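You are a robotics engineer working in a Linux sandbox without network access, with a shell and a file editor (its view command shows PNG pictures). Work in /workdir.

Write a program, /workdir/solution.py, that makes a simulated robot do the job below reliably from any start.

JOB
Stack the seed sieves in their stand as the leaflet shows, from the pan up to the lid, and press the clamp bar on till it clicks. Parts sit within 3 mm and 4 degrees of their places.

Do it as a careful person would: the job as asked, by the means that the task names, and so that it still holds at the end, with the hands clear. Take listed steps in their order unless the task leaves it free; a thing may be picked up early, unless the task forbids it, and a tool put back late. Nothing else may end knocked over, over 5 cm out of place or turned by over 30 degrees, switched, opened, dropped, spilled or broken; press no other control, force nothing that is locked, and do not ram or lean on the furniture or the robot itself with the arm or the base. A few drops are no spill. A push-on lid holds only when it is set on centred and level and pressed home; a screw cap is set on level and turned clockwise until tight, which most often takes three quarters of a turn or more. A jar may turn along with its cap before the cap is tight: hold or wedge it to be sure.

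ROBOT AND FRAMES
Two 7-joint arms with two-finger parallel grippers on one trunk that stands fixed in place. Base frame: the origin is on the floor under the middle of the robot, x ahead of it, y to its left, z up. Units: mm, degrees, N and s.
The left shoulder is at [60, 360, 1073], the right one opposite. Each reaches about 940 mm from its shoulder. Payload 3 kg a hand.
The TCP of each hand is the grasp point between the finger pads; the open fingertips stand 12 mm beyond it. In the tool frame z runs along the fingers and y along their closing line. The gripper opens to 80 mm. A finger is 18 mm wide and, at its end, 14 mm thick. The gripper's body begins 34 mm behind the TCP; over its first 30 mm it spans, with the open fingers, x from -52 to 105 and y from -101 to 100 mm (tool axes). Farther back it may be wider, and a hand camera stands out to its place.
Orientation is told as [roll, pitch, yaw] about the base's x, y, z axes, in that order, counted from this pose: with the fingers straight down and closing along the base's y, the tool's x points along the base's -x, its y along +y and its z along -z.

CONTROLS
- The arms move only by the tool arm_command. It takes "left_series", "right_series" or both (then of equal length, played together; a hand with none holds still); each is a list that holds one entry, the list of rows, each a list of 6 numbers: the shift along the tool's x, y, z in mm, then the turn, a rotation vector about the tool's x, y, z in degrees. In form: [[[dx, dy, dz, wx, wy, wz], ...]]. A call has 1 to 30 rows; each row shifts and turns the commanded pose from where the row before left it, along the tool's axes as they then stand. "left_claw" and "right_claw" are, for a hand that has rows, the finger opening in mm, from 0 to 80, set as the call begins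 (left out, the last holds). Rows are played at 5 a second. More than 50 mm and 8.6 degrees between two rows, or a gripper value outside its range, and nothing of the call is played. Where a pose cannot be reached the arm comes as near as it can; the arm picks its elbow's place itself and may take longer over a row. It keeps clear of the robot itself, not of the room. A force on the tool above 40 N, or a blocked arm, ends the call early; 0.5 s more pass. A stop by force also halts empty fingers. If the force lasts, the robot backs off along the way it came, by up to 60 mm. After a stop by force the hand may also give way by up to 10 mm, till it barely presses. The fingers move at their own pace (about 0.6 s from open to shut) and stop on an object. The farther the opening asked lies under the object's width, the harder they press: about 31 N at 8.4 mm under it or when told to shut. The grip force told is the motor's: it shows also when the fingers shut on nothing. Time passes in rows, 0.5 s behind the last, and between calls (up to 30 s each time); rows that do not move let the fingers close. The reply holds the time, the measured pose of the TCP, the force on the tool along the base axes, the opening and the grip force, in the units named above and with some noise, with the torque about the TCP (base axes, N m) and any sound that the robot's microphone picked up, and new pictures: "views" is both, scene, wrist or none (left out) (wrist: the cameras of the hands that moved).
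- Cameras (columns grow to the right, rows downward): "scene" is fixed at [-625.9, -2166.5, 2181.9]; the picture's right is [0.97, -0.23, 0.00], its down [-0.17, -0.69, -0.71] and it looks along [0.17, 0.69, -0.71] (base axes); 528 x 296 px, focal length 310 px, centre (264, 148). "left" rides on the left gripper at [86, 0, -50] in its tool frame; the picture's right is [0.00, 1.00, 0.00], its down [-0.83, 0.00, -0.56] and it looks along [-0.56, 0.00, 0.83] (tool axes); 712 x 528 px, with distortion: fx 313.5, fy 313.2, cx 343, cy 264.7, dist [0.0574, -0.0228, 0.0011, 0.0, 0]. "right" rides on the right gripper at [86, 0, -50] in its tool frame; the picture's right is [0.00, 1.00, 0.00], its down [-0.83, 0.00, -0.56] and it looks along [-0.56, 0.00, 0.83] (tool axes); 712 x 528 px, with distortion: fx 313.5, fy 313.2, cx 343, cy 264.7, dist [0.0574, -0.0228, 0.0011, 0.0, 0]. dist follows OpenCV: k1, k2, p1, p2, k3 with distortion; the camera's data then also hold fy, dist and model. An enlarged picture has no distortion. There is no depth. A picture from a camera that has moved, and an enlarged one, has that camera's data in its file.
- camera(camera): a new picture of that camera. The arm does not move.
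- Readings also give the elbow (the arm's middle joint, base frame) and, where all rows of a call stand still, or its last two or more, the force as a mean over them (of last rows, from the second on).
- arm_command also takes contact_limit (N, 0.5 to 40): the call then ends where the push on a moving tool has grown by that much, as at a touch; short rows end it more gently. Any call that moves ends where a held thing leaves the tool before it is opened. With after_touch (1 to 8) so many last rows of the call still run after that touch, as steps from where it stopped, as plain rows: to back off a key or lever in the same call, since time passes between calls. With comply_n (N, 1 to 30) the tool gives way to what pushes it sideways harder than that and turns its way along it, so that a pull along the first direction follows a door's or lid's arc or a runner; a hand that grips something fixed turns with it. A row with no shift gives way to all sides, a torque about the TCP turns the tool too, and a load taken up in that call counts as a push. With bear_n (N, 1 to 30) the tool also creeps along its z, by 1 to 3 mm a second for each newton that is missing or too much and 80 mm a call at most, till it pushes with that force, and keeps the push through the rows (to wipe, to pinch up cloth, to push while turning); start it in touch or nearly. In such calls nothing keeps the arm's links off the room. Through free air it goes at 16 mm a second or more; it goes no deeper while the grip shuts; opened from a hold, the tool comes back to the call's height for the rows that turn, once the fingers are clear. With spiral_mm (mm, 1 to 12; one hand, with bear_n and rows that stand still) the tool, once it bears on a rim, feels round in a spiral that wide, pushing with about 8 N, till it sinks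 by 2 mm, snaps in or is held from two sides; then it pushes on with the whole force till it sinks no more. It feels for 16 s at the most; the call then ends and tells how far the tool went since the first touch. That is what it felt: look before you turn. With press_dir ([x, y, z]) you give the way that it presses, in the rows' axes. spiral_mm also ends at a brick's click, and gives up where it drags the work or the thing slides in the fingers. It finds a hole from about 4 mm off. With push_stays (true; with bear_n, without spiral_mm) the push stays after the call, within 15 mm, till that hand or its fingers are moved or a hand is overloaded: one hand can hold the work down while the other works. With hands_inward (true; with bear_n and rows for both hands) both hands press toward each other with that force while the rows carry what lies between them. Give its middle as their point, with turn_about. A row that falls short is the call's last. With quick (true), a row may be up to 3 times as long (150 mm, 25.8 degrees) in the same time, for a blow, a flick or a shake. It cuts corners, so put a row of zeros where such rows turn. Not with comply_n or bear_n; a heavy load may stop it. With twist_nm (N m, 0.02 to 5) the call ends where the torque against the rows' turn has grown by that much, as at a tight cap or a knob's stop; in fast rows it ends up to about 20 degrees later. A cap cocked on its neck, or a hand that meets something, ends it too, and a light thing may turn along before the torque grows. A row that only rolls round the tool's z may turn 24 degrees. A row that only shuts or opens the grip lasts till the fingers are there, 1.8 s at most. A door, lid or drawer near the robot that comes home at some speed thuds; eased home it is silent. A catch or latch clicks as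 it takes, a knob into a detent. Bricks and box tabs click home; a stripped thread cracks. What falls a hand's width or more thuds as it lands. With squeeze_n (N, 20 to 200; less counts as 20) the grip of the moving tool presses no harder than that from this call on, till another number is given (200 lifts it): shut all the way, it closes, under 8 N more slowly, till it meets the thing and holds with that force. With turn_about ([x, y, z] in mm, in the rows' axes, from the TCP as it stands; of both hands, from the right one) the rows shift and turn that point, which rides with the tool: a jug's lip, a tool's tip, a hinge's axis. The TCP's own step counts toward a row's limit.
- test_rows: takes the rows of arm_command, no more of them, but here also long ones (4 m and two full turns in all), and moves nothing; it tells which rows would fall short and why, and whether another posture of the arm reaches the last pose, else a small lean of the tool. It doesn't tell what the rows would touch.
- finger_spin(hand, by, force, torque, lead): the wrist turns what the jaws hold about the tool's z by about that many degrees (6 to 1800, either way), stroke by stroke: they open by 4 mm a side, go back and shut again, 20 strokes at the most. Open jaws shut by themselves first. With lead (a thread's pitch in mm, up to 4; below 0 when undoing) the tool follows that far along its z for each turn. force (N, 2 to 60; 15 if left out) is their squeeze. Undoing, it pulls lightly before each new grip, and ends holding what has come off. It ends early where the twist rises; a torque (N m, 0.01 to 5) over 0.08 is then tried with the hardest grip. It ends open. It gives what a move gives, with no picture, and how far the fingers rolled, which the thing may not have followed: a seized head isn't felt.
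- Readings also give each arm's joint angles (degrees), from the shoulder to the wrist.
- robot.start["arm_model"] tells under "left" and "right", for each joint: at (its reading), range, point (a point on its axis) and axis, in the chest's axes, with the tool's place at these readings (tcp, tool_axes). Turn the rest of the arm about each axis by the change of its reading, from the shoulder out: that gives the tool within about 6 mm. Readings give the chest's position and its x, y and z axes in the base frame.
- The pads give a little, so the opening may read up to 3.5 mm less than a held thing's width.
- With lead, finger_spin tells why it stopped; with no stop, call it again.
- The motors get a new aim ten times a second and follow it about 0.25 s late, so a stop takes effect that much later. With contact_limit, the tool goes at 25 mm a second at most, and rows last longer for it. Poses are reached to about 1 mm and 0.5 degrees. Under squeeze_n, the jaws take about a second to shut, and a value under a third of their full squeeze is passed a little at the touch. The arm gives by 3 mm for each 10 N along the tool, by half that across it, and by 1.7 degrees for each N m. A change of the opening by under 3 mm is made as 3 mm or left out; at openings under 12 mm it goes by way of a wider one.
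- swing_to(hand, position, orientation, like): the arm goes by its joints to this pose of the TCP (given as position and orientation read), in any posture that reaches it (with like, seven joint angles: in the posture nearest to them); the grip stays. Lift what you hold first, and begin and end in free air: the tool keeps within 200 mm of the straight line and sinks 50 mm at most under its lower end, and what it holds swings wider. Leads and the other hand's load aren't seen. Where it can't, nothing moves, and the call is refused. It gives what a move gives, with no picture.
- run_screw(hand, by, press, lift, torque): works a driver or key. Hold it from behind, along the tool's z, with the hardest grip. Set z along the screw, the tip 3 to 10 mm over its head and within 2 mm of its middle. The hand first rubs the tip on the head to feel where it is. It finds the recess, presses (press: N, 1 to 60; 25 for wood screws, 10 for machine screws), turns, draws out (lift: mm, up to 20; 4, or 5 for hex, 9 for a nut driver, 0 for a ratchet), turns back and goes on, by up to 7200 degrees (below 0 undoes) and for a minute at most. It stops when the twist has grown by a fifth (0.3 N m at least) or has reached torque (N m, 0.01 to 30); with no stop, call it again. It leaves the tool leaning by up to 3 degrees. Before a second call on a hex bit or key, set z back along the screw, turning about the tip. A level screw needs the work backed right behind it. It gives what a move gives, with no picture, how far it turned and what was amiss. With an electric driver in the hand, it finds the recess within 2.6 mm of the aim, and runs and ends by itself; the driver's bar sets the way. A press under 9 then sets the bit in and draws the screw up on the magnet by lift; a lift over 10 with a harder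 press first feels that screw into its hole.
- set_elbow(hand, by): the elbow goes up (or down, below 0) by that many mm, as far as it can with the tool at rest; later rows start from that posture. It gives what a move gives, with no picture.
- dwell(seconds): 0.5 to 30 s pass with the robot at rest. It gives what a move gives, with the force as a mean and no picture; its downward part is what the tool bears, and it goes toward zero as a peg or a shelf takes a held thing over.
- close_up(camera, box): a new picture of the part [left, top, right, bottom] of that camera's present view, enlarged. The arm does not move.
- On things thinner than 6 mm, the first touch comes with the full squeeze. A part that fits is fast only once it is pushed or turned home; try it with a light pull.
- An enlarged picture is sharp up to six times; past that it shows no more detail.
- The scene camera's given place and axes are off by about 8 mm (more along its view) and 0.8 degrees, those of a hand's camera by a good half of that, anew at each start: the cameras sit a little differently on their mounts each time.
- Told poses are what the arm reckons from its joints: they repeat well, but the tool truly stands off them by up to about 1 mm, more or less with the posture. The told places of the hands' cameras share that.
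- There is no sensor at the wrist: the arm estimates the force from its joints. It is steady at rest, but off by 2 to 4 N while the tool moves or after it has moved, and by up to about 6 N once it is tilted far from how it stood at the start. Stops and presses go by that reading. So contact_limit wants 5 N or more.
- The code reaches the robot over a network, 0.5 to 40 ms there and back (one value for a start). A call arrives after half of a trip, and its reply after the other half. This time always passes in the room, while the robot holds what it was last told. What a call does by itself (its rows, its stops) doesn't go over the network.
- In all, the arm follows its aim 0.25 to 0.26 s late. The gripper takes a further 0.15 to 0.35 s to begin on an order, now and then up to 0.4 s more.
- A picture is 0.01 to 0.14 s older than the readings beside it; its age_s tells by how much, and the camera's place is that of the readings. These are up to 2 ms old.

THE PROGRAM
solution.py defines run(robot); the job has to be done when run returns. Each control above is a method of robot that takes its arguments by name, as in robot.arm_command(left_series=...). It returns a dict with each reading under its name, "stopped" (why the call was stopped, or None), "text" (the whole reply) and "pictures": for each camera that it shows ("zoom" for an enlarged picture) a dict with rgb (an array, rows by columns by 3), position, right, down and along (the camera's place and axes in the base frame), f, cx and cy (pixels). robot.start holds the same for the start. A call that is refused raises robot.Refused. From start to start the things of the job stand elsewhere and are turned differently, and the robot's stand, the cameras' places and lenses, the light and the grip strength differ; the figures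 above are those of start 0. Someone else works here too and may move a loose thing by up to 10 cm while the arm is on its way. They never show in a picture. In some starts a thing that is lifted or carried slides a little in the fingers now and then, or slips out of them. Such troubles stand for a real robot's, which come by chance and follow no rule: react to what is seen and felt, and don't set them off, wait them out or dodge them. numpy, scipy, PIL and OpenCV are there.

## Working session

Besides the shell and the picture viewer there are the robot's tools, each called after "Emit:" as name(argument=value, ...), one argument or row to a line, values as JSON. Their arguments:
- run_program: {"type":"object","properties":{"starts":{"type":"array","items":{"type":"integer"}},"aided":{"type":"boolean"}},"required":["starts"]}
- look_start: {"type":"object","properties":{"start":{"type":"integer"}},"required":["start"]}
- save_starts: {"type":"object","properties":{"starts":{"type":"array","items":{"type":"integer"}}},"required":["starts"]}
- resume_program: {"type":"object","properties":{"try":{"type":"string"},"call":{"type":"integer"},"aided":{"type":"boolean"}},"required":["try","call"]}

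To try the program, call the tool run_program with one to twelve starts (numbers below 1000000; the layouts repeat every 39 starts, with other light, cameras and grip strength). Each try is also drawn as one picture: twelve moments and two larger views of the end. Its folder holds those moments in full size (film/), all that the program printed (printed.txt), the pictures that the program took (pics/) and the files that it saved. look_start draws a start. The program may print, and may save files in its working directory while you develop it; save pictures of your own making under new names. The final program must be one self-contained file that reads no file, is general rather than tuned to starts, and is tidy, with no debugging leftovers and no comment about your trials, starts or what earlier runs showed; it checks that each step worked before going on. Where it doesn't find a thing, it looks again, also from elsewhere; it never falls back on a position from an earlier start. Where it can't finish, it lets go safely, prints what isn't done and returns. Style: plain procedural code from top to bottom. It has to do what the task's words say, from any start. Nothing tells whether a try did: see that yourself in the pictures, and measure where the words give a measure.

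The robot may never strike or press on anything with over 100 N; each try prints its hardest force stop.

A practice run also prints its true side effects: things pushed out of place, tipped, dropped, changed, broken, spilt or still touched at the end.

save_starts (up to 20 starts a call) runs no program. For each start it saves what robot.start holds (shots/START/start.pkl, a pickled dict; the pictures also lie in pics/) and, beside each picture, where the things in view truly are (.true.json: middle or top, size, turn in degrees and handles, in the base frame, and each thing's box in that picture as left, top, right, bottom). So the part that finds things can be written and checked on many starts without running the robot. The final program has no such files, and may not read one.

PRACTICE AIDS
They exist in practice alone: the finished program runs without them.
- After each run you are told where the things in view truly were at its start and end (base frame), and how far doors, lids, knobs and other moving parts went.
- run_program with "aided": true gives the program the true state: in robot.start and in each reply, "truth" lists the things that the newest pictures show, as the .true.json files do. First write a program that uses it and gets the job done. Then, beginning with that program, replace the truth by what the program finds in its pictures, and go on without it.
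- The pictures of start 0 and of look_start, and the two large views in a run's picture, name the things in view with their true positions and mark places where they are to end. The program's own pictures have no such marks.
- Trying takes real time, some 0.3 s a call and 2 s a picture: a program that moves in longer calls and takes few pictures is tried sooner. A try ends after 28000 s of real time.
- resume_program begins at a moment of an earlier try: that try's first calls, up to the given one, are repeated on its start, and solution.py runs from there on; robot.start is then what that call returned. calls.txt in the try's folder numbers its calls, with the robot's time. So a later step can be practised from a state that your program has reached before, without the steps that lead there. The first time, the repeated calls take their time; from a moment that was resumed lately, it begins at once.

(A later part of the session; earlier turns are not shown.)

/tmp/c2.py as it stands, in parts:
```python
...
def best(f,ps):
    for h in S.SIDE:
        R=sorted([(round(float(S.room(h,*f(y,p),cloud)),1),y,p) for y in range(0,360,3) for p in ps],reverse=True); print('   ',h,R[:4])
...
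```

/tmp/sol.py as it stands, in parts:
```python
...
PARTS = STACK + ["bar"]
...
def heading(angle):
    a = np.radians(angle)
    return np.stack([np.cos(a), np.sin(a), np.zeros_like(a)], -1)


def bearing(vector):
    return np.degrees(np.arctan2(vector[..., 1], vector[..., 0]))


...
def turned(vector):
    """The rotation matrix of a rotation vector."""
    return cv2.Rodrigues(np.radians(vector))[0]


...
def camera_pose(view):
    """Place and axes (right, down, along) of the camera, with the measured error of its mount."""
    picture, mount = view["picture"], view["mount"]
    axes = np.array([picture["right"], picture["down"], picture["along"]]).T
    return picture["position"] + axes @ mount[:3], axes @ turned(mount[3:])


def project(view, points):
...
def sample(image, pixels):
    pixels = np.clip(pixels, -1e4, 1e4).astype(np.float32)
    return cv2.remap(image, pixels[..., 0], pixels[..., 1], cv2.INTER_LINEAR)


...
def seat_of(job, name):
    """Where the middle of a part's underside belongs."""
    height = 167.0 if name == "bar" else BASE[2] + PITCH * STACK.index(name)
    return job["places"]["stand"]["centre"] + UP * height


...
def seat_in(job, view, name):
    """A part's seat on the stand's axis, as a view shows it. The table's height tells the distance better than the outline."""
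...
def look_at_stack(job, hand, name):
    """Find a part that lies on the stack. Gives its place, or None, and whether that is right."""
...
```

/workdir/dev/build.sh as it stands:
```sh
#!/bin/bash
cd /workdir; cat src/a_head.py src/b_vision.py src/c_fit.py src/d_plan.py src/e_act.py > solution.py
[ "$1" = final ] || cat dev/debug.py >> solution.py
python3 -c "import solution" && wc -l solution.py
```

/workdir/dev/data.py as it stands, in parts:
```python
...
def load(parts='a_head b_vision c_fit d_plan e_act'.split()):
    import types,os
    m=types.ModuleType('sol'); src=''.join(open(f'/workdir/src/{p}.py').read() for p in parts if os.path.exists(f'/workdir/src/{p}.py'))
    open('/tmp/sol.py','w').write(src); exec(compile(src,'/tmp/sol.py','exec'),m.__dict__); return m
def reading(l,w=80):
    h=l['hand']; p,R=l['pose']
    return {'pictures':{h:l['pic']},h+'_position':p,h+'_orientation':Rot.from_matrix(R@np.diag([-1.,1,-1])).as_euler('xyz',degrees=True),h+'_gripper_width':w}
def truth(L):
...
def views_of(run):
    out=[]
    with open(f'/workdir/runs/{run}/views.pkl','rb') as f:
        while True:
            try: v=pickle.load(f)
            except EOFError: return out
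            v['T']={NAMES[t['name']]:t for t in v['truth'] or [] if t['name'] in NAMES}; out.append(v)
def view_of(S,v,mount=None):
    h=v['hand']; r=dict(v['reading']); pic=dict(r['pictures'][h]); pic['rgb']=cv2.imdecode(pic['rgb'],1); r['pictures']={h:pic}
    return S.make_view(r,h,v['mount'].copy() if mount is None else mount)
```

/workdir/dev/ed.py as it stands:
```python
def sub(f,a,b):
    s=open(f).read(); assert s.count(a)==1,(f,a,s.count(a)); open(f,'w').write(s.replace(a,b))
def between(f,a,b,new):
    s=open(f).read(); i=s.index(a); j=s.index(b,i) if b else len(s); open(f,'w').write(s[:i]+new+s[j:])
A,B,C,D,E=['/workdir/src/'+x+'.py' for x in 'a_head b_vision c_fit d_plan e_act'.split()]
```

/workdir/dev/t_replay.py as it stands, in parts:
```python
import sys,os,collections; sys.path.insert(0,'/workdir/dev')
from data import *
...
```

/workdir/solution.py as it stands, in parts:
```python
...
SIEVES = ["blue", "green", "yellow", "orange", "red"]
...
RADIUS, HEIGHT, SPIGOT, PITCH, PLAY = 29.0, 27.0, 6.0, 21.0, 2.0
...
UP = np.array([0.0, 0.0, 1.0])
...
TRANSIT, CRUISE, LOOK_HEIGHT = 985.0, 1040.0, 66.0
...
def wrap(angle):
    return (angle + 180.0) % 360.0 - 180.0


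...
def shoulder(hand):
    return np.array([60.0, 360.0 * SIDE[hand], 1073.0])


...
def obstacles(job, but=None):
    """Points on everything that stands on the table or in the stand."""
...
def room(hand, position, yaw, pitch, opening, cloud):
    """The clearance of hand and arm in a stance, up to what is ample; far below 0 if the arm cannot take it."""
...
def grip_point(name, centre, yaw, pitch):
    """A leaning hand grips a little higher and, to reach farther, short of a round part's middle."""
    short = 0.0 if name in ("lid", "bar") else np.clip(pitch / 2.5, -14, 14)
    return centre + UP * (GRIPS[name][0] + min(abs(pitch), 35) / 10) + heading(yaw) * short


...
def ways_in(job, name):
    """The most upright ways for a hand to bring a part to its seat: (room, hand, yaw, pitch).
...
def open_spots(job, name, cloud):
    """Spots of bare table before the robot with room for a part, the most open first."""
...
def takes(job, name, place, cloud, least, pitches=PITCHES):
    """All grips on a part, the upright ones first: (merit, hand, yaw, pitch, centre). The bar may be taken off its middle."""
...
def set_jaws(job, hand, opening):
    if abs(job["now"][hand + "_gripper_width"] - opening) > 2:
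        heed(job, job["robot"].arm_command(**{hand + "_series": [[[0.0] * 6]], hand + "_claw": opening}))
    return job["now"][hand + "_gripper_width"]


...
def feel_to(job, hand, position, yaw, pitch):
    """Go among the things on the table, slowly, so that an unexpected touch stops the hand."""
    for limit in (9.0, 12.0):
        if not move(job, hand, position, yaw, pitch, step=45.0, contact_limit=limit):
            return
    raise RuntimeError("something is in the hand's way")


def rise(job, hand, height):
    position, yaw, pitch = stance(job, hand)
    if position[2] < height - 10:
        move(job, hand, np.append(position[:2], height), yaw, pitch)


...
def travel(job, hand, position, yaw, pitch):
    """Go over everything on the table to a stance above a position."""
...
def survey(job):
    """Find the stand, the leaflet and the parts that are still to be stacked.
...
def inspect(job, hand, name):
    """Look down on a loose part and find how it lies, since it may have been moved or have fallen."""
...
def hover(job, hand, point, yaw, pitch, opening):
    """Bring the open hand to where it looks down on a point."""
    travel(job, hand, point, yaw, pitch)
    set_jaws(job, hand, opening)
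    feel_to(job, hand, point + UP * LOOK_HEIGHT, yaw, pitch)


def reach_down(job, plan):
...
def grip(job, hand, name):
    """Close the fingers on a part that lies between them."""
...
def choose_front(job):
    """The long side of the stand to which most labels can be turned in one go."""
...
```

View /workdir/view/m.png

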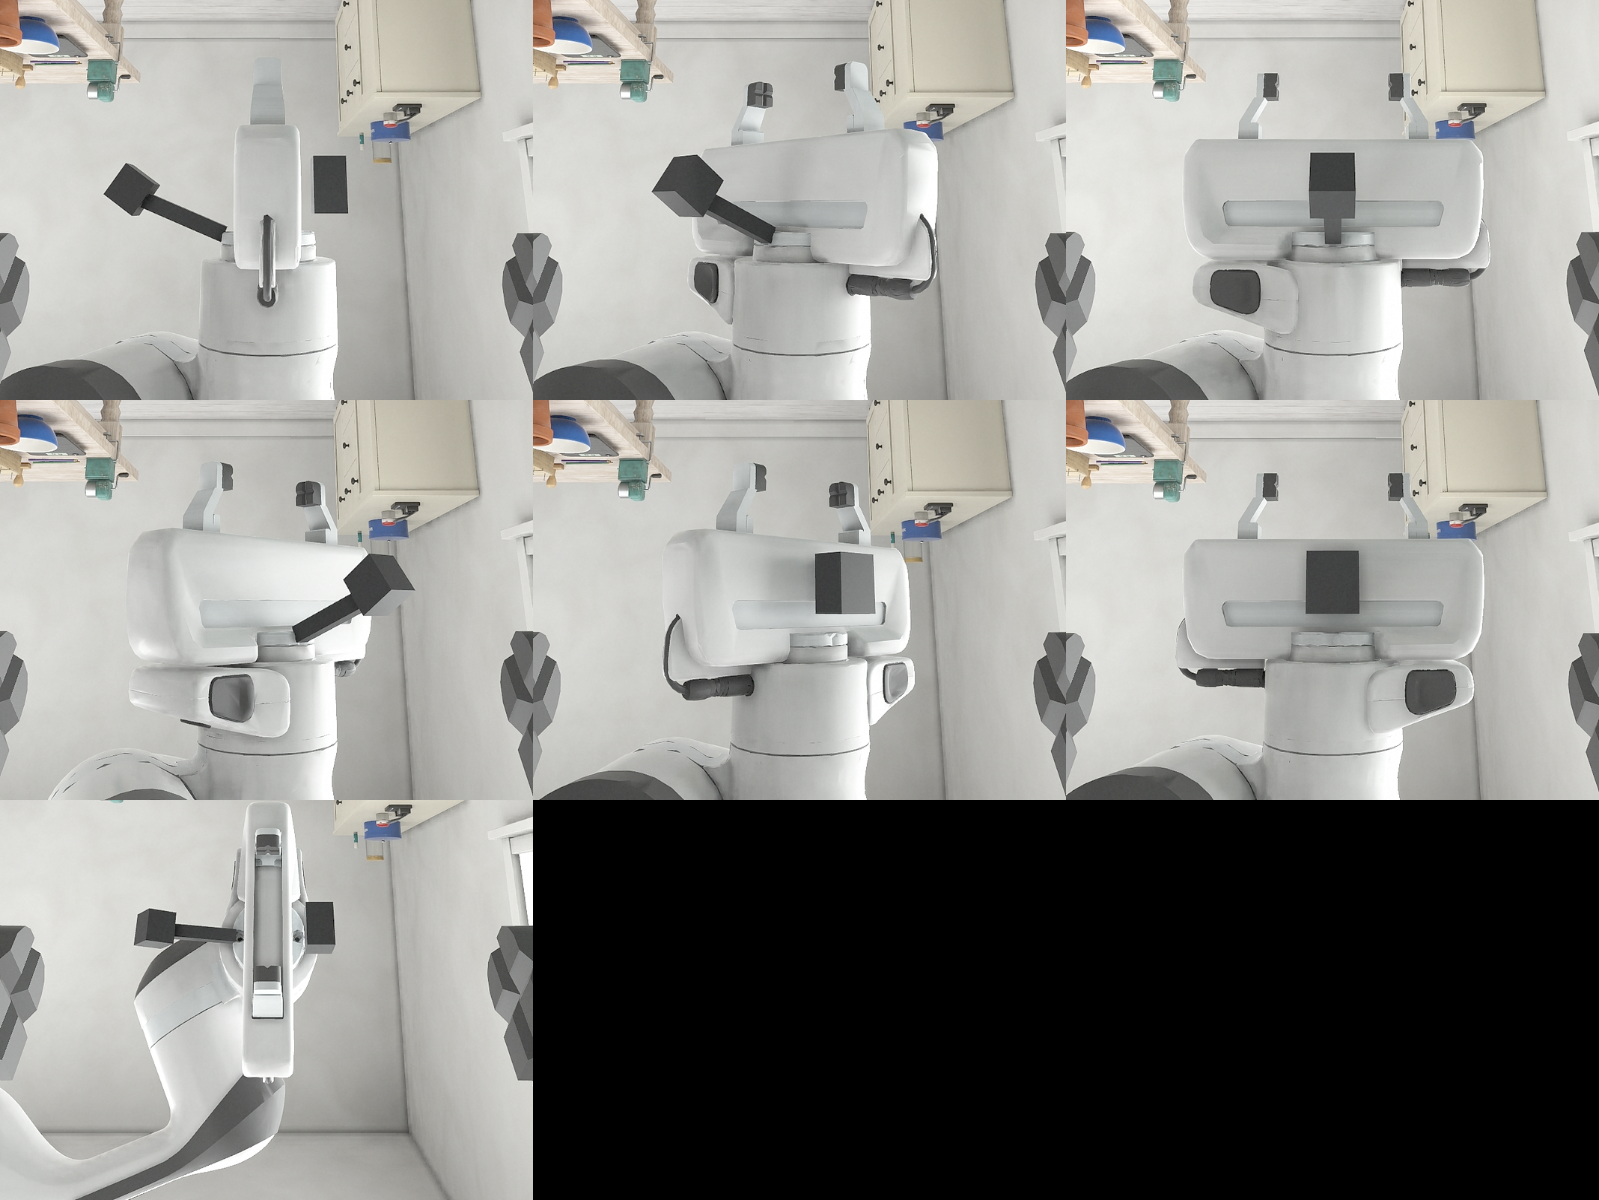

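```bash
cd /workdir && cat > dev/t_faces.py <<'EOF'
import sys; sys.path.insert(0,'/workdir/dev')
from data import *
import os
S=load(); rows=[]
for run in sorted(glob.glob('runs/025_*')):
    V=views_of(os.path.basename(run)); best={}
    for v in V:
        if 'stand' not in v['T'] or 'stand' not in v['places']: continue
        t=v['T']['stand']; c=np.array(t['centre'][:2]+[740.]); ax=S.turned(S.UP*t['yaw'])
        pic=v['reading']['pictures'][v['hand']]; eye=(np.array(pic['position'])-c)@ax
        for side in (1,-1):
            ray=eye-[0,48*side,7]; det=ray[1]*side/(ray@ray)
            vw=dict(picture=pic,mount=v['mount']); px=S.project(vw,c+np.array([[-80,48*side,7],[80,48*side,7.]])@ax.T)
            if det>0 and (px>20).all() and (px<[690,440]).all() and det>best.get(side,(0,))[0]: best[side]=(det,v,c,ax)
    tiles=[]
    for side in (1,-1):
        if side not in best: tiles.append(np.zeros((120,720,3),'u1')); continue
        det,v,c,ax=best[side]; pic=v['reading']['pictures'][v['hand']]
        x,z=np.meshgrid(np.arange(-90,90,.25),np.arange(22,-8,-.25)); P=np.stack([x,0*x+48*side,z],-1)
        im=S.sample(cv2.imdecode(pic['rgb'],1),S.project(dict(picture=pic,mount=v['mount']),c+P@ax.T))[...,::-1]
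        im=(255*np.clip(im/np.percentile(im,80),0,1)**.8).astype('u1').copy(); cv2.putText(im,f"{run[-3:]} y{side:+d}",(4,16),0,.5,(0,255,255)); tiles.append(im)
    rows.append(np.hstack(tiles))
cv2.imwrite('view/m.png',np.vstack(rows))
EOF
python3 dev/t_faces.py
```

```text
(no output)
```

View /workdir/view/m.png

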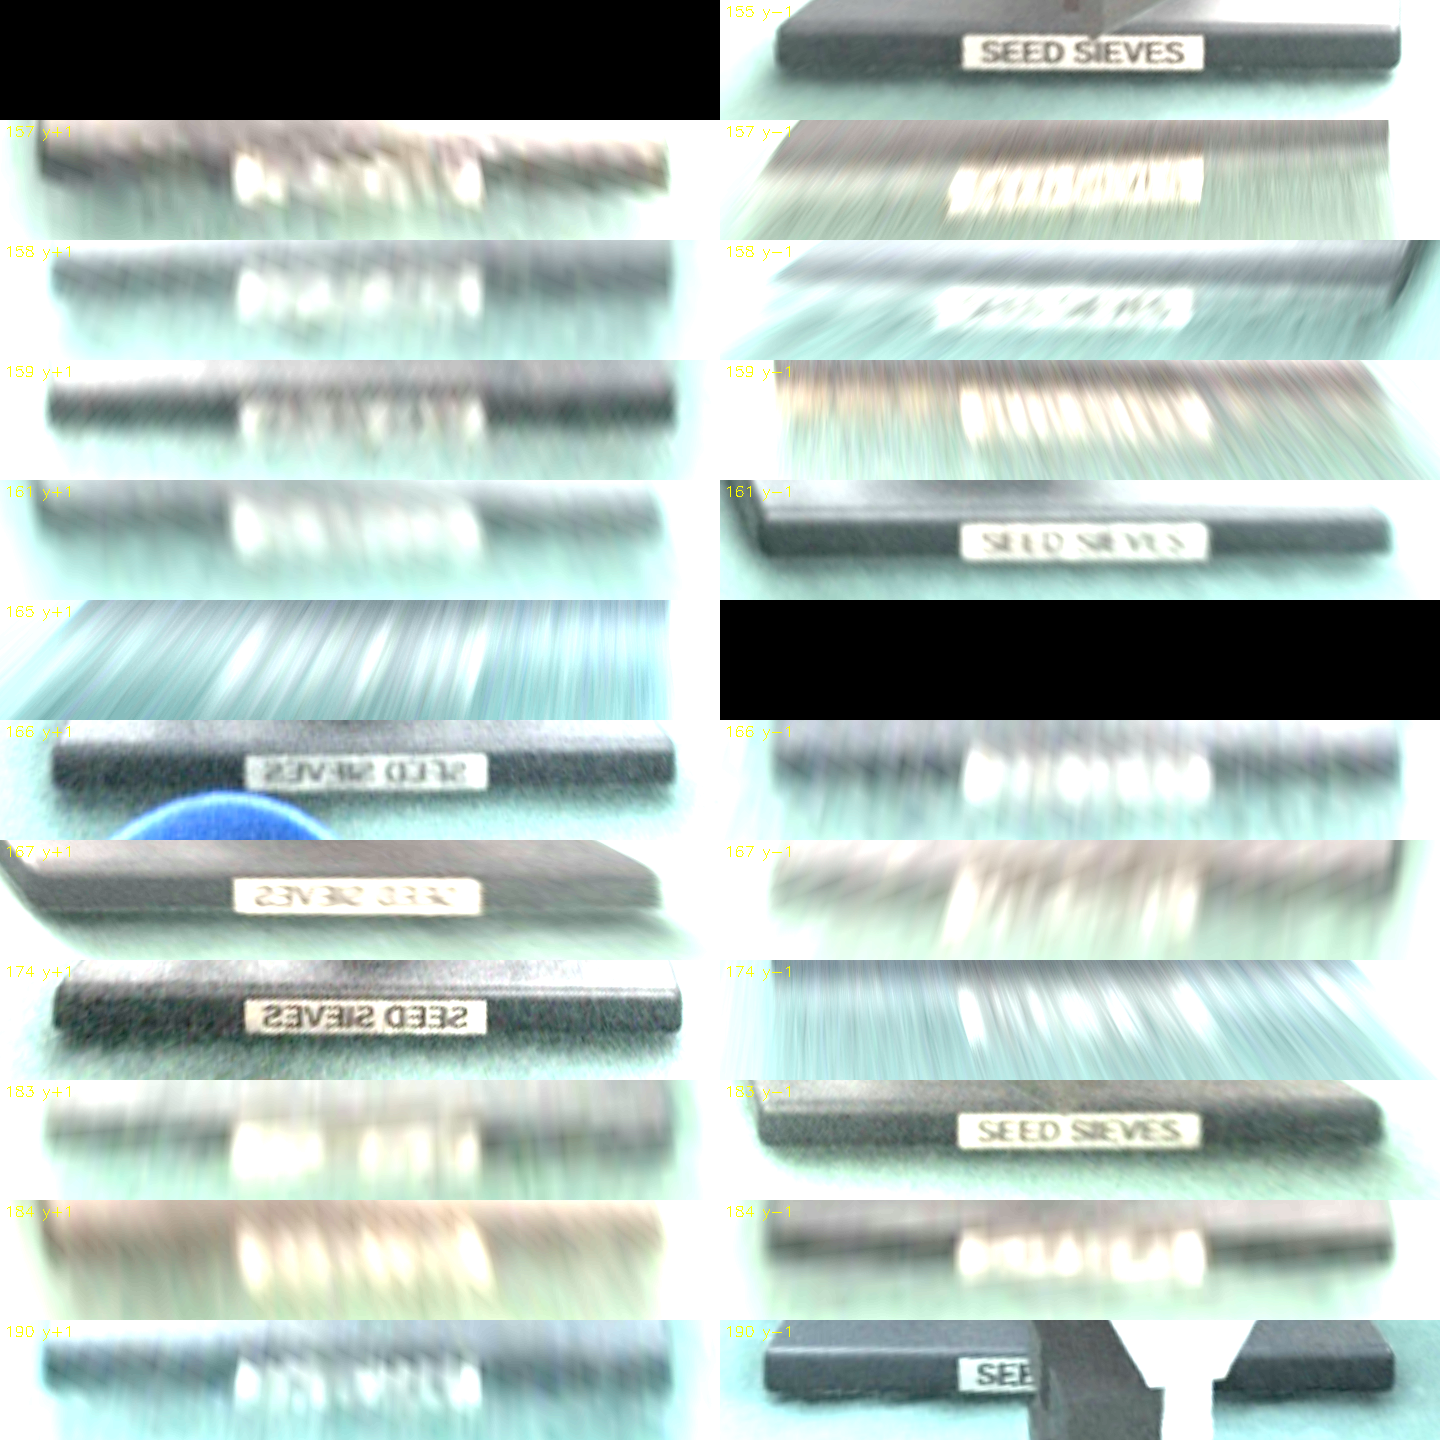

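```bash
cd /workdir && awk '$1<205' runs/025_start155/log.txt | grep -v '   fit\|label' | sed 's/ elbow.*//' | cut -c1-220 | sed -n '18,110p'
```

```text
  24.8     pan {centre=[624.8 -255.4 740.0] yaw=None} err[-0.2 -2.4 0.0] true yaw 97.0 tilt 0
  24.8     lid {centre=[896.8 -237.7 740.0] yaw=None} err[0.8 -3.7 0.0] true yaw -101.0 tilt 0
  24.8     bar {centre=[761.6 -314.3 740.0] yaw=122.77} err[-0.4 -2.3 0.0] true yaw -57.0 tilt 0
  24.8     stand {centre=[750.5 -91.8 740.0] yaw=79.75} err[1.5 -1.8 0.0] true yaw -100.0 tilt 0
  24.8     leaflet {centre=[1065.0 -27.0 740.0] yaw=94.50} err[3.0 1.0 0.0] true yaw -85.0 tilt 0
  24.8 front 90.00 0.58
  24.8 PLAN orange {merit=22.24 hand=right yaw=32.00 pitch=-30.00 point=[862.4 -39.5 767.0] put=32.00 spot=[630.0 180.0 740.0] opening=72.00} 9.73
  24.8       #17 swing r -> [841.9 -47.2 1040.1] [0.1 -30.0 32.0] J (44 49 -36 66 44 46 -31) w 79.90  
  58.6       #18 r 4  -> [861.9 -39.3 984.7] [0.0 -30.0 32.0] F [0.8 0.6 0.2] w 79.90  
  60.0       #19 r 1 {right_claw=72.00} -> [861.9 -39.9 985.1] [0.0 -30.0 32.0] F [0.8 0.9 -0.5] w 72.10  
  61.1       #20 r 4 {contact_limit=9.00} -> [862.8 -39.9 833.0] [0.0 -30.0 32.1] F [-0.3 0.2 -1.9] w 72.10  
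  67.7       #21 picture right
  67.7 ANY orange [869.9 -31.6 740.5] up [0.0 -0.0 10.0] merit 1.09 raised 0.00 1 err[-1.1 0.4 0.5] true yaw -70.0 tilt 0
  67.7 PLAN orange {merit=22.39 hand=right yaw=32.00 pitch=-25.00 point=[862.8 -37.5 766.5] put=32.00 spot=[630.0 0.0 740.0] opening=72.00} 12.65
  67.7       #22 r 9  -> [862.4 -39.3 1039.8] [0.0 -29.9 32.0] F [0.7 1.2 -2.1] w 72.10  
  82.9       #23 swing r -> [826.3 -50.7 1039.8] [-0.2 -25.2 32.1] J (44 48 -36 68 39 50 -28) w 72.10  
  84.0       #24 r 5  -> [862.1 -38.8 985.0] [0.2 -24.9 31.9] F [0.7 1.6 -2.5] w 72.10  
  85.7       #25 r 5 {contact_limit=9.00} -> [862.4 -36.4 791.5] [0.1 -24.9 31.9] F [0.7 0.6 -1.1] w 72.10  
  93.9       #26 r 1 {contact_limit=9.00} -> [862.9 -38.4 767.0] [0.1 -24.9 31.9] F [-0.3 1.1 -0.9] w 72.10  
  95.5       #27 picture right
  95.5       #28 r 1 {right_claw=0.00} -> [862.9 -38.3 766.8] [0.2 -24.9 31.9] F [0.0 1.0 -0.8] w 56.70  
  97.5       #29 r 11  -> [862.0 -37.1 1038.9] [-0.2 -24.9 32.1] F [0.9 0.3 -3.0] w 56.70  
 100.2       #30 swing r -> [620.4 -5.4 1040.2] [-0.1 -24.9 32.0] J (33 12 0 117 0 27 1) w 56.40  
 103.0       #31 r 4  -> [620.8 -6.5 984.6] [-0.1 -24.9 31.9] F [1.1 1.0 -1.5] w 56.40  
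 104.5       #32 r 5 {contact_limit=9.00} -> [620.2 -4.9 784.9] [0.1 -24.9 32.2] F [0.3 1.1 -1.4] w 56.40  
 113.0       #33 r 15 {contact_limit=6.00} -> [620.7 -5.7 773.4] [0.0 -25.2 32.2] F [0.8 0.8 -0.8] w 56.40 stopped in row 12 (right hand): the force on the tool changed by as much as was asked; the 
 115.9       #34 r 8 {contact_limit=6.00} -> [620.6 -5.3 773.5] [-0.1 -24.9 32.3] F [0.4 1.5 -1.4] w 56.40 stopped in row 4 (right hand): the force on the tool changed by as much as was asked; the  
 117.2 touch_down left 6.70
 117.2       #35 r 1 {right_claw=72.00} -> [620.6 -5.9 773.4] [-0.1 -24.9 32.3] F [0.1 1.4 -1.9] w 72.40  
 118.3       #36 r 3  -> [620.7 -6.1 838.6] [-0.1 -24.9 32.3] F [-0.1 1.3 -1.4] w 72.40  
 119.5 PLAN pan {merit=13.39 hand=right yaw=110.00 pitch=0.00 point=[625.2 -254.7 764.0] put=112.75 opening=72.00} 0.25
 119.5       #37 r 9  -> [620.9 -6.3 1041.3] [0.2 -24.7 31.7] F [1.1 1.1 -1.7] w 72.40  
 124.9       #38 swing r -> [625.1 -254.7 1039.7] [0.0 0.0 110.3] J (10 6 0 115 0 58 -100) w 72.40  
 128.0       #39 r 4  -> [625.4 -254.5 985.3] [0.0 0.0 109.7] F [0.2 0.5 -0.9] w 72.40  
 129.5       #40 r 4 {contact_limit=9.00} -> [624.8 -255.3 830.4] [0.0 0.0 109.7] F [-0.2 1.4 -0.9] w 72.40  
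 136.2       #41 picture right
 136.2 ANY pan [625.3 -252.5 738.7] up [-0.0 0.0 10.0] merit 0.92 raised 0.00 1 err[0.3 0.5 -1.3] true yaw 97.0 tilt 0
 136.2 refine pan {centre=[625.2 -252.8 740.0] yaw=None} [-1.6 0.8 1.6 -0.4 0.1 -0.0]
 136.2 PLAN pan {merit=13.39 hand=right yaw=110.00 pitch=0.00 point=[625.2 -252.8 764.0] put=112.75 opening=72.00} 0.34
 136.2       #42 r 1 {contact_limit=9.00} -> [625.2 -252.4 788.6] [-0.1 0.0 110.2] F [-1.2 -0.1 -0.9] w 72.40  
 139.0       #43 r 1 {contact_limit=9.00} -> [625.9 -252.4 778.8] [-0.5 0.0 110.2] F [-1.0 0.0 0.9] w 72.40 stopped in row 1 (right hand): the force on the tool changed by as much as was asked; the  
 140.4       #44 r 1 {contact_limit=12.00} -> [625.8 -252.6 778.6] [-0.6 0.0 110.0] F [-0.4 -0.6 2.5] w 72.40 stopped in row 1 (right hand): the force on the tool changed by as much as was asked; the  
 141.5 !! next_move something is in the hand's way
 141.5       #45 r 11  -> [628.2 -251.6 1040.1] [0.6 0.1 110.0] F [0.1 0.5 -1.6] w 72.40  
 144.2       #46 swing r -> [419.6 -99.6 1129.6] [0.1 21.9 10.2] J (29 -7 3 116 8 92 20) w 72.40  
 147.8       #47 r 1 {right_claw=80.00} -> [419.6 -99.8 1129.7] [0.2 21.9 10.2] F [0.1 0.2 -0.7] w 79.90  
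 148.9       #48 picture right
 148.9       #49 swing r -> [600.6 -170.3 1100.5] [0.0 12.0 100.4] J (24 5 -1 108 -12 70 -73) w 79.90  
 151.9       #50 picture right
 151.9       #51 swing r -> [740.2 -80.1 1090.1] [0.2 22.0 -169.8] J (22 22 1 93 -8 44 -162) w 79.90  
 154.9       #52 picture right
 154.9       #53 swing r -> [539.5 -350.4 1300.3] [-0.2 -0.1 89.9] J (3 -12 -2 98 0 94 -88) w 79.90  
 157.4       #54 swing l -> [420.1 99.8 1129.5] [0.0 22.2 -10.2] J (27 -7 5 116 8 92 20) w 79.90  
 160.7       #55 picture left
 160.7       #56 swing l -> [600.2 170.0 1100.1] [0.0 12.0 -99.9] J (23 5 0 108 -12 70 -72) w 79.90  
 163.7       #57 picture left
 163.7       #58 swing l -> [740.1 80.6 1090.1] [-0.2 22.0 169.8] J (23 22 0 93 -7 44 -163) w 79.90  
 166.7       #59 picture left
 166.7 survey 9.77 {left=[-4.3 1.8 -3.0 0.2 0.1 -0.2] right=[-1.6 0.6 1.5 -0.4 0.1 0.0]}
 166.7     pan {centre=[662.7 -208.8 740.0] yaw=None} err[-0.3 -1.8 0.0] true yaw 99.0 tilt 0
 166.7     lid {centre=[896.4 -236.6 740.0] yaw=None} err[0.4 -2.6 0.0] true yaw -101.0 tilt 0
 166.7     bar {centre=[762.0 -313.2 740.0] yaw=122.94} err[-0.0 -1.2 0.0] true yaw -57.0 tilt 0
 166.7     stand {centre=[750.1 -91.2 740.0] yaw=79.78} err[1.1 -1.2 0.0] true yaw -100.0 tilt 0
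 166.7     leaflet {centre=[1065.0 -27.0 740.0] yaw=94.50} err[3.0 1.0 0.0] true yaw -85.0 tilt 0
 166.7 PLAN pan {merit=12.39 hand=right yaw=50.00 pitch=0.00 point=[662.7 -208.8 764.0] put=406.78 opening=72.00} 0.17
 166.7       #60 swing l -> [539.9 350.4 1300.1] [0.0 -0.2 -89.8] J (2 -12 -1 98 0 94 -89) w 79.90  
 180.4       #61 swing r -> [662.8 -208.3 1040.0] [-0.2 0.1 49.9] J (14 14 0 105 0 61 -36) w 79.90  
 182.4       #62 r 4  -> [663.0 -209.3 984.7] [0.2 -0.3 50.0] F [-0.4 1.0 -1.3] w 79.90  
 183.7       #63 r 1 {right_claw=72.00} -> [663.1 -209.2 984.7] [0.2 -0.3 50.0] F [-0.4 1.0 -1.4] w 72.10  
 184.6       #64 r 4 {contact_limit=9.00} -> [661.9 -209.2 830.1] [-0.1 0.2 50.0] F [-0.7 -0.1 -0.6] w 72.10  
 191.3       #65 picture right
 191.3 ANY pan [663.0 -207.5 739.8] up [0.0 0.0 10.0] merit 1.07 raised 0.00 1 err[-0.0 -0.5 -0.2] true yaw 99.0 tilt 0
 191.3 refine pan {centre=[663.0 -207.7 740.0] yaw=None} [-1.8 0.5 1.4 -0.4 0.1 0.0]
 191.3 PLAN pan {merit=13.39 hand=right yaw=50.00 pitch=0.00 point=[663.0 -207.7 764.0] put=406.78 opening=72.00} 0.24
 191.3       #66 r 1 {contact_limit=9.00} -> [663.0 -207.5 789.2] [-0.1 0.2 50.0] F [0.4 0.0 0.1] w 72.10  
 194.0       #67 r 1 {contact_limit=9.00} -> [663.7 -207.4 763.5] [0.3 -0.2 50.0] F [-1.0 -0.5 0.0] w 72.10  
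 195.5       #68 picture right
 195.5 refine pan {centre=[662.8 -208.0 740.0] yaw=None} [-1.8 0.5 1.5 -0.4 0.1 0.0]
 195.5       #69 r 1 {right_claw=0.00} -> [663.6 -207.5 763.3] [0.3 -0.2 50.0] F [-1.0 -0.4 -0.2] w 57.80  
 197.3       #70 r 12  -> [662.8 -207.3 1040.9] [-0.2 0.0 50.0] F [-0.2 0.7 -1.0] w 57.80  
 200.2       #71 swing r -> [750.2 -90.6 1039.7] [-0.1 0.0 46.8] J (20 38 1 67 -1 74 -25) w 57.80  
 202.0       #72 r 4  -> [751.0 -90.7 986.0] [0.2 -0.5 46.7] F [0.5 0.4 -0.2] w 57.80  
 203.3       #73 picture right
 203.3    held {name=pan centre=[0.9 -0.3 22.8] opening=72.00 seen=True} err[0.7 -0.4 1.2] true yaw 95.0 tilt 0
 203.3       #74 r 5 {contact_limit=9.00} -> [751.1 -90.5 971.0] [0.2 -0.3 46.7] F [0.1 0.1 0.2] w 18.10 stopped in row 1 (right hand): the held thing left the tool; the commanded pose is now the thud
 204.4 !! next_move it slipped out of the fingers
 204.4       #75 r 3  -> [751.1 -90.5 1040.0] [0.2 -0.3 46.7] F [-0.1 0.6 -1.3] w 0.00  
```

```bash
cd /workdir && cp -r src /tmp/src_v5 && python3 -c "import black" 2>&1; python3 -c "import pyflakes" 2>&1; awk 'length>120{print FILENAME":"FNR": "length}' src/*.py | awk '{print $1,$2}' | wc -l; grep -n "" runs/025_start167/log.txt | awk -F: '$2+0>500' | grep -v '   fit\|label\|picture' | sed 's/ elbow.*//' | cut -c1-200 | grep 'PLAN\|ANY\|14.00\|bar {' | head -50
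```

```text
Traceback (most recent call last):
  File "<string>", line 1, in <module>
    import black
ModuleNotFoundError: No module named 'black'
Traceback (most recent call last):
  File "<string>", line 1, in <module>
    import pyflakes
ModuleNotFoundError: No module named 'pyflakes'
35
478: 508.5 PLAN lid {merit=10.10 hand=right yaw=20.00 pitch=0.00 point=[379.3 93.3 765.0] put=19.91 opening=45.00} 0.32
485: 527.3 ANY lid [378.6 93.8 740.1] up [0.0 0.0 10.0] merit 1.15 raised 0.00 1 err[-1.4 0.8 0.1] true yaw 58.0 tilt 0
489: 527.3 PLAN lid {merit=10.10 hand=right yaw=20.00 pitch=0.00 point=[378.6 93.8 765.0] put=19.91 opening=45.00} 0.34
528: 547.9 PLAN bar {hand=left yaw=290.41 pitch=0.00 point=[411.3 -206.7 755.5] end=[438.3 -199.3 755.5] opening=0.00} 34.18
536: 595.3 ANY bar [509.2 -194.7 739.7] up [-0.0 -0.0 10.0] merit 0.81 raised 0.00 1 err[0.2 -0.7 -0.3] true yaw -165.0 tilt 0
539: 595.3 refine bar {centre=[508.8 -194.3 740.0] yaw=15.40} [1.7 -1.0 0.0 -0.2 0.2 -0.3]
540: 595.3 PLAN bar {hand=left yaw=285.40 pitch=0.00 point=[414.6 -214.0 755.5] end=[432.0 -209.3 755.5] opening=0.00} 33.33
546: 640.2       #243 l 1 {contact_limit=14.00} -> [431.3 -209.3 755.8] [0.4 0.0 -74.5] F [-1.1 -1.7 -2.1] w 0.00  
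565: 667.3     bar {centre=[516.9 -190.9 740.0] yaw=15.34} err[-1.1 0.1 0.0] true yaw -165.0 tilt 0
568: 667.3 PLAN bar {hand=right yaw=290.34 pitch=0.00 point=[420.2 -204.0 755.5] end=[437.6 -199.2 755.5] opening=0.00} 46.89
574: 713.8 ANY bar [517.7 -190.4 740.0] up [-0.0 -0.0 10.0] merit 0.82 raised 0.00 1 err[-0.3 0.6 -0.0] true yaw -165.0 tilt 0
577: 713.8 refine bar {centre=[517.7 -190.5 740.0] yaw=15.51} [-4.4 -2.4 -3.0 -0.1 -0.0 0.1]
578: 713.8 PLAN bar {hand=right yaw=290.51 pitch=0.00 point=[421.1 -203.8 755.5] end=[438.4 -199.0 755.5] opening=0.00} 62.55
581: 747.6       #268 r 1 {contact_limit=14.00} -> [438.8 -198.4 755.8] [-0.1 0.0 -69.0] F [1.3 0.1 -0.4] w 0.00  
599: 774.3     bar {centre=[527.2 -188.4 740.0] yaw=14.78} err[-0.8 -0.4 0.0] true yaw -165.0 tilt 0
602: 774.3 PLAN bar {hand=left yaw=254.78 pitch=0.00 point=[549.0 -217.6 755.5] end=[544.4 -200.2 755.5] opening=0.00} 34.26
608: 817.5 ANY bar [527.8 -189.6 739.7] up [0.0 -0.0 10.0] merit 1.04 raised 0.00 1 err[-0.2 -1.6 -0.3] true yaw -165.0 tilt 0
611: 817.5 refine bar {centre=[527.5 -189.3 740.0] yaw=14.71} [1.2 -1.3 0.1 -0.3 0.3 -0.3]
612: 817.5 PLAN bar {hand=left yaw=254.71 pitch=0.00 point=[549.2 -218.5 755.5] end=[544.7 -201.1 755.5] opening=0.00} 39.85
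615: 851.3       #292 l 1 {contact_limit=14.00} -> [545.1 -201.5 755.6] [0.0 0.0 -105.3] F [-1.5 -3.1 0.7] w 0.00  
633: 878.0     bar {centre=[525.3 -180.7 740.0] yaw=15.94} err[-0.7 0.3 0.0] true yaw -164.0 tilt 0
636: 878.0 PLAN bar {hand=right yaw=295.94 pitch=0.00 point=[428.3 -195.5 755.5] end=[445.6 -190.6 755.5] opening=0.00} 42.80
642: 924.6 ANY bar [525.7 -180.1 739.9] up [-0.0 -0.0 10.0] merit 0.79 raised 0.00 1 err[-0.3 0.9 -0.1] true yaw -164.0 tilt 0
645: 924.6 refine bar {centre=[525.7 -180.1 740.0] yaw=16.08} [-4.4 -2.3 -3.0 -0.1 -0.0 0.1]
646: 924.6 PLAN bar {hand=right yaw=296.08 pitch=0.00 point=[428.7 -195.2 755.5] end=[446.0 -190.2 755.5] opening=0.00} 41.42
649: 958.4       #316 r 1 {contact_limit=14.00} -> [446.1 -189.6 755.5] [-0.1 0.3 -63.9] F [1.7 -0.1 -2.7] w 0.00  
667: 984.9     bar {centre=[534.6 -178.1 740.0] yaw=15.07} err[-0.4 -0.1 0.0] true yaw -165.0 tilt 0
670: 984.9 PLAN bar {merit=21.58 hand=right yaw=15.07 pitch=10.00 point=[592.6 -162.5 755.0] put=-24.93 spot=[690.0 0.0 740.0] opening=45.00} 21.88
677:1029.8 ANY bar [535.0 -177.4 739.9] up [0.0 0.0 10.0] merit 1.15 raised 0.00 1 err[0.0 0.6 -0.1] true yaw -165.0 tilt 0
680:1029.8 refine bar {centre=[535.0 -177.4 740.0] yaw=15.14} [-4.5 -2.4 -3.0 -0.1 -0.0 0.0]
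681:1029.8 PLAN bar {merit=21.57 hand=right yaw=15.14 pitch=10.00 point=[592.9 -161.8 755.0] put=-24.86 spot=[690.0 0.0 740.0] opening=45.00} 18.93
687:1052.8 refine bar {centre=[535.6 -177.2 740.0] yaw=15.14} [-4.5 -2.3 -3.0 -0.1 -0.0 0.0]
697:1075.9 PLAN bar {merit=17.47 hand=right yaw=-24.86 pitch=0.00 point=[690.0 0.0 754.0] put=2.06 opening=45.00} 0.02
703:1088.7 ANY bar [688.4 -0.4 739.6] up [0.0 -0.0 10.0] merit 0.98 raised 0.00 1 err[-0.6 0.6 -0.4] true yaw 155.0 tilt 0
706:1088.7 refine bar {centre=[688.4 -0.4 740.0] yaw=-24.78} [-4.5 -2.3 -3.0 -0.1 -0.0 0.0]
707:1088.7 PLAN bar {merit=17.47 hand=right yaw=-24.78 pitch=0.00 point=[688.4 -0.4 754.0] put=2.06 opening=45.00} 0.01
713:1092.7 refine bar {centre=[688.8 -0.3 740.0] yaw=-24.77} [-4.5 -2.4 -3.0 -0.1 -0.0 0.0]
```

```bash
cd /workdir && cat > dev/t_false.py <<'EOF'
"""Would the look at the stack find a part that is not there?"""
import sys,os; sys.path.insert(0,'/workdir/dev')
from data import *
S=load(); res={}
for run in sorted(sum([glob.glob(f'runs/{p}*') for p in sys.argv[1:]],[])):
    for v in views_of(os.path.basename(run)):
        if 'look_at_stack' not in v['by']: continue
        view=view_of(S,v); k=len(v['seated'])
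        S.look=lambda job,hand: view
        job=dict(places=v['places'],seated=S.PARTS[:k+1],moves=[],front=90.)
        name=S.PARTS[k+1]
        place,right=S.look_at_stack(job,v['hand'],name)
        res.setdefault(name,[]).append((place is not None,bool(right)))
        if place is not None: print(run,v['n'],name,place['centre']-S.seat_of(job,name),right)
for n,r in res.items(): print(n,len(r),np.sum(r,0))
EOF
python3 dev/t_false.py 025 018
```

```text
runs/018_start118 226 lid [-0.40689025  1.6263747  -0.21609556] False
runs/018_start119 183 lid [-0.0462939  -0.93444281 -1.62468779] False
runs/018_start121 227 lid [ 1.15844507  0.00897149 -1.46016011] False
runs/018_start122 193 lid [ 1.36687671 -2.16306025 -0.15208977] False
runs/018_start123 189 lid [ 1.49921022 -1.00002123 -1.07026211] False
runs/018_start125 206 lid [-1.88381631  0.3528215  -0.44832734] False
runs/018_start128 201 lid [ 3.18271988  0.52054631 -0.68518524] False
runs/018_start151 209 lid [-0.08299888 -0.06919134 -0.50679804] False
runs/025_start155 233 lid [-0.44034027  2.28500099 -1.05630379] False
runs/025_start157 160 lid [-1.37426689  0.93272257 -0.21478458] False
runs/025_start158 159 lid [-0.99507967 -0.87108485 -0.1939604 ] False
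runs/025_start159 169 lid [-1.75364001 -2.52236109 -1.40676461] False
runs/025_start161 204 lid [-1.20083628 -3.42667881  0.01090211] False
runs/025_start165 161 lid [ 2.42459818 -0.35269821 -0.745282  ] False
runs/025_start166 207 lid [2.32159269 0.48751468 0.14559187] False
runs/025_start167 209 lid [ 2.81999707  1.37997136 -0.27969355] False
runs/025_start174 176 lid [-2.28067656  1.79968781 -0.08382056] False
runs/025_start183 193 lid [ 1.31297277 -0.67853278 -0.59534685] False
runs/025_start184 206 lid [ 2.26851317 -1.9746649  -0.42573011] False
runs/025_start190 156 lid [-0.87548497  1.50691018  0.41253707] False
blue 23 [0 0]
green 35 [0 0]
yellow 23 [0 0]
orange 22 [0 0]
red 23 [0 0]
lid 22 [20  0]
bar 22 [0 0]
```

```bash
cd /workdir && cat > dev/t_false2.py <<'EOF'
import sys,os; sys.path.insert(0,'/workdir/dev')
from data import *
S=load(); res={}
for run in sorted(sum([glob.glob(f'runs/{p}*') for p in sys.argv[1:]],[])):
    for v in views_of(os.path.basename(run)):
        if 'look_at_stack' not in v['by'] or len(v['seated']) not in (5,6): continue
        view=view_of(S,v); k=len(v['seated'])
        S.look=lambda job,hand: view
        job=dict(places=v['places'],seated=S.PARTS[:6],moves=[],front=90.)
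        seat=S.seat_in(job,view,'lid')
        far_rim = S.heading(S.bearing(seat - S.camera_pose(view)[0]) + np.arange(-60.0, 61.0, 3.0))
        def red(r0,r1):
            covered = seat + S.UP * S.SPIGOT + far_rim[:, None] * np.arange(r0,r1)[:, None]
            return S.sample(view["maps"]['red'], S.project(view, covered))
        res.setdefault(k,[]).append([red(25,30).max(1).mean(),red(12,22).mean(),red(15,24).mean(),red(20,25).mean()])
np.set_printoptions(precision=2,suppress=True)
for n,r in res.items(): print(n,len(r)); print(np.percentile(r,[0,10,50,90,100],axis=0))
EOF
python3 dev/t_false2.py 025 018 016 015
```

```text
5 43
[[1. 1. 1. 1.]
 [1. 1. 1. 1.]
 [1. 1. 1. 1.]
 [1. 1. 1. 1.]
 [1. 1. 1. 1.]]
6 43
[[0. 0. 0. 0.]
 [0. 0. 0. 0.]
 [0. 0. 0. 0.]
 [0. 0. 0. 0.]
 [0. 0. 0. 0.]]
```

```bash
cd /workdir && PYTHONPATH=dev python3 - <<'EOF'
from ed import *
between(E,'''    elif name == "lid":
        far_rim''','''    return place, right

''','''    elif name == "lid":
        beyond = heading(bearing(seat - camera_pose(view)[0]) + np.arange(-60.0, 61.0, 3.0))
        covered = seat + UP * SPIGOT + beyond[:, None] * np.arange(15.0, RADIUS + 1)[:, None]
        sieve_shows = sample(view["maps"][SIEVES[-1]], project(view, covered))
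        if sieve_shows.mean() > 0.7:
            return None, False
        right &= sieve_shows.max(1).mean() < 0.1
''')
EOF
python3 dev/t_false.py 025 018 | tail -8
cat > dev/hook_tip.py <<'EOF'

_next = next_move
def next_move(job):
    if not job.get('tested'):
        job['tested'] = True
        survey(job); job['front'] = choose_front(job)
        ways = sorted(ways_in(job, 'pan'), reverse=True)
        for _, hand, yaw, pitch in ways[:24:8]:
            hover(job, hand, grip_point('pan', seat_of(job, 'pan'), yaw, pitch), yaw, pitch, 72.0)
            look_at_stack(job, hand, 'pan')
        name = 'lid'; place = job['places'][name]; cloud = obstacles(job, but=name)
        opts = [t for t in takes(job, name, place, cloud, 4.0, (-25.0, -15.0))]
        _, hand, yaw, pitch, centre = max(opts, key=lambda t: t[0] - t[3] / 2 - abs(wrap(t[2] - bearing(t[4] - shoulder(t[1])))) / 30)
        plan = dict(hand=hand, yaw=yaw, pitch=pitch, point=grip_point(name, centre, yaw, pitch), opening=45.0)
        hover(job, hand, plan['point'], yaw, pitch, 45.0); inspect(job, hand, name)
        plan['point'] = grip_point(name, job['places'][name]['centre'], yaw, pitch)
        reach_down(job, plan); grip(job, hand, name)
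        cloud = obstacles(job)
        for spot in open_spots(job, name, cloud):
            good = [y for y in np.arange(0, 360, 15.) if room(hand, spot + UP * 105, y, -80.0, 45.0, cloud) > 8]
            if good: sign = -80.0; break
            good = [y for y in np.arange(0, 360, 15.) if room(hand, spot + UP * 105, y, 80.0, 45.0, cloud) > 8]
            if good: sign = 80.0; break
        y = good[len(good) // 2]
        travel(job, hand, spot + UP * 105, y, sign); feel_to(job, hand, spot + UP * 105, y, sign)
        job['held'] = None; set_jaws(job, hand, 60.0); job['robot'].dwell(seconds=2.0)
        rise(job, hand, CRUISE); job['surveyed'] = False
        return
    _next(job)
EOF
sed -i 's/room(hand, spot + UP \* 105, y, -80.0, 45.0, cloud) > 8/False/' dev/hook_tip.py
dev/build.sh && cat dev/hook_tip.py >> solution.py
```

```text
blue 23 [0 0]
green 35 [0 0]
yellow 23 [0 0]
orange 22 [0 0]
red 23 [0 0]
lid 22 [0 0]
bar 22 [0 0]
1384 solution.py
```

Emit:
run_program(
  starts=[171,179,189],
  aided=true,
)

```text
start 171: the program ran to its end; ended at 528 s after 258 calls; force stops 0; side effects: none; picture: runs/026_start171/film.png
truly, at the start (base frame, mm): sieve stand middle [476.0, -11.0, 832.0], turned -175.0 degrees; seed pan middle [303.0, -49.0, 753.0], turned 178.0 degrees; blue sieve middle [752.0, 80.0, 753.0], turned -153.0 degrees; green sieve middle [330.0, 42.0, 753.0], turned -85.0 degrees; yellow sieve middle [734.0, -70.0, 753.0], turned 144.0 degrees; orange sieve middle [633.0, -86.0, 753.0], turned 64.0 degrees; red sieve middle [442.0, 118.0, 753.0], turned 151.0 degrees; sieve lid middle [624.0, 105.0, 753.0], turned -82.0 degrees; clamp bar middle [339.0, -130.0, 746.0], turned 18.0 degrees; leaflet middle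 [606.0, -325.0, 873.0], turned 170.0 degrees
truly, at the end (base frame, mm): sieve stand middle [476.0, -11.0, 832.0], turned -175.0 degrees; seed pan middle [476.0, -12.0, 767.0], turned 177.0 degrees; blue sieve middle [476.0, -11.0, 788.0], turned -175.0 degrees; green sieve middle [476.0, -12.0, 809.0], turned -176.0 degrees; yellow sieve middle [476.0, -12.0, 830.0], turned -176.0 degrees; orange sieve middle [476.0, -12.0, 851.0], turned -176.0 degrees; red sieve middle [476.0, -13.0, 872.0], turned -175.0 degrees; sieve lid middle [476.0, -13.0, 893.0], turned -82.0 degrees; clamp bar middle [476.0, -11.0, 913.0], turned 5.0 degrees
pan: the hand did not get there
The sieves are stacked and the bar has clicked home.

start 179: the program ran to its end; ended at 545 s after 265 calls; force stops 0; side effects: none; picture: runs/026_start179/film.png
truly, at the start (base frame, mm): sieve stand middle [433.0, -93.0, 832.0], turned -179.0 degrees; seed pan middle [291.0, 111.0, 753.0], turned 27.0 degrees; blue sieve middle [614.0, -3.0, 753.0], turned -40.0 degrees; green sieve middle [395.0, 60.0, 753.0], turned -52.0 degrees; yellow sieve middle [839.0, -101.0, 753.0], turned 15.0 degrees; orange sieve middle [738.0, 37.0, 753.0], turned -86.0 degrees; red sieve middle [570.0, 100.0, 753.0], turned 84.0 degrees; sieve lid middle [653.0, -111.0, 753.0], turned -159.0 degrees; clamp bar middle [482.0, 120.0, 746.0], turned -88.0 degrees; leaflet middle [667.0, -310.0, 873.0], turned -171.0 degrees
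truly, at the end (base frame, mm): sieve stand middle [433.0, -93.0, 832.0], turned -180.0 degrees; seed pan middle [433.0, -92.0, 767.0], turned 24.0 degrees; blue sieve middle [433.0, -92.0, 788.0], turned -180.0 degrees; green sieve middle [433.0, -92.0, 809.0], turned -179.0 degrees; yellow sieve middle [433.0, -92.0, 830.0], turned -179.0 degrees; orange sieve middle [433.0, -93.0, 851.0], turned -179.0 degrees; red sieve middle [434.0, -93.0, 872.0], turned -180.0 degrees; sieve lid middle [434.0, -92.0, 893.0], turned -158.0 degrees; clamp bar middle [433.0, -93.0, 913.0], turned 0.0 degrees
pan: the hand did not get there
The sieves are stacked and the bar has clicked home.

start 189: the program ran to its end; ended at 642 s after 306 calls; force stops 0; side effects: none; picture: runs/026_start189/film.png
truly, at the start (base frame, mm): sieve stand middle [577.0, 66.0, 832.0], turned -91.0 degrees; seed pan middle [326.0, 93.0, 753.0], turned -153.0 degrees; blue sieve middle [865.0, 57.0, 753.0], turned 57.0 degrees; green sieve middle [286.0, -44.0, 753.0], turned 156.0 degrees; yellow sieve middle [732.0, 0.0, 753.0], turned 165.0 degrees; orange sieve middle [766.0, 138.0, 753.0], turned -67.0 degrees; red sieve middle [658.0, -126.0, 753.0], turned -83.0 degrees; sieve lid middle [432.0, 108.0, 753.0], turned 148.0 degrees; clamp bar middle [550.0, -106.0, 746.0], turned 129.0 degrees; leaflet middle [545.0, -335.0, 873.0], turned -168.0 degrees
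truly, at the end (base frame, mm): sieve stand middle [577.0, 66.0, 832.0], turned -91.0 degrees; seed pan middle [578.0, 65.0, 767.0], turned -160.0 degrees; blue sieve middle [577.0, 64.0, 788.0], turned -91.0 degrees; green sieve middle [578.0, 65.0, 809.0], turned -91.0 degrees; yellow sieve middle [578.0, 66.0, 830.0], turned -91.0 degrees; orange sieve middle [578.0, 66.0, 851.0], turned -91.0 degrees; red sieve middle [579.0, 66.0, 872.0], turned -91.0 degrees; sieve lid middle [578.0, 66.0, 893.0], turned 154.0 degrees; clamp bar middle [577.0, 66.0, 913.0], turned 89.0 degrees
pan: it is not where it was
pan: it slipped out of the fingers
yellow: it slipped out of the fingers
The sieves are stacked and the bar has clicked home.
```

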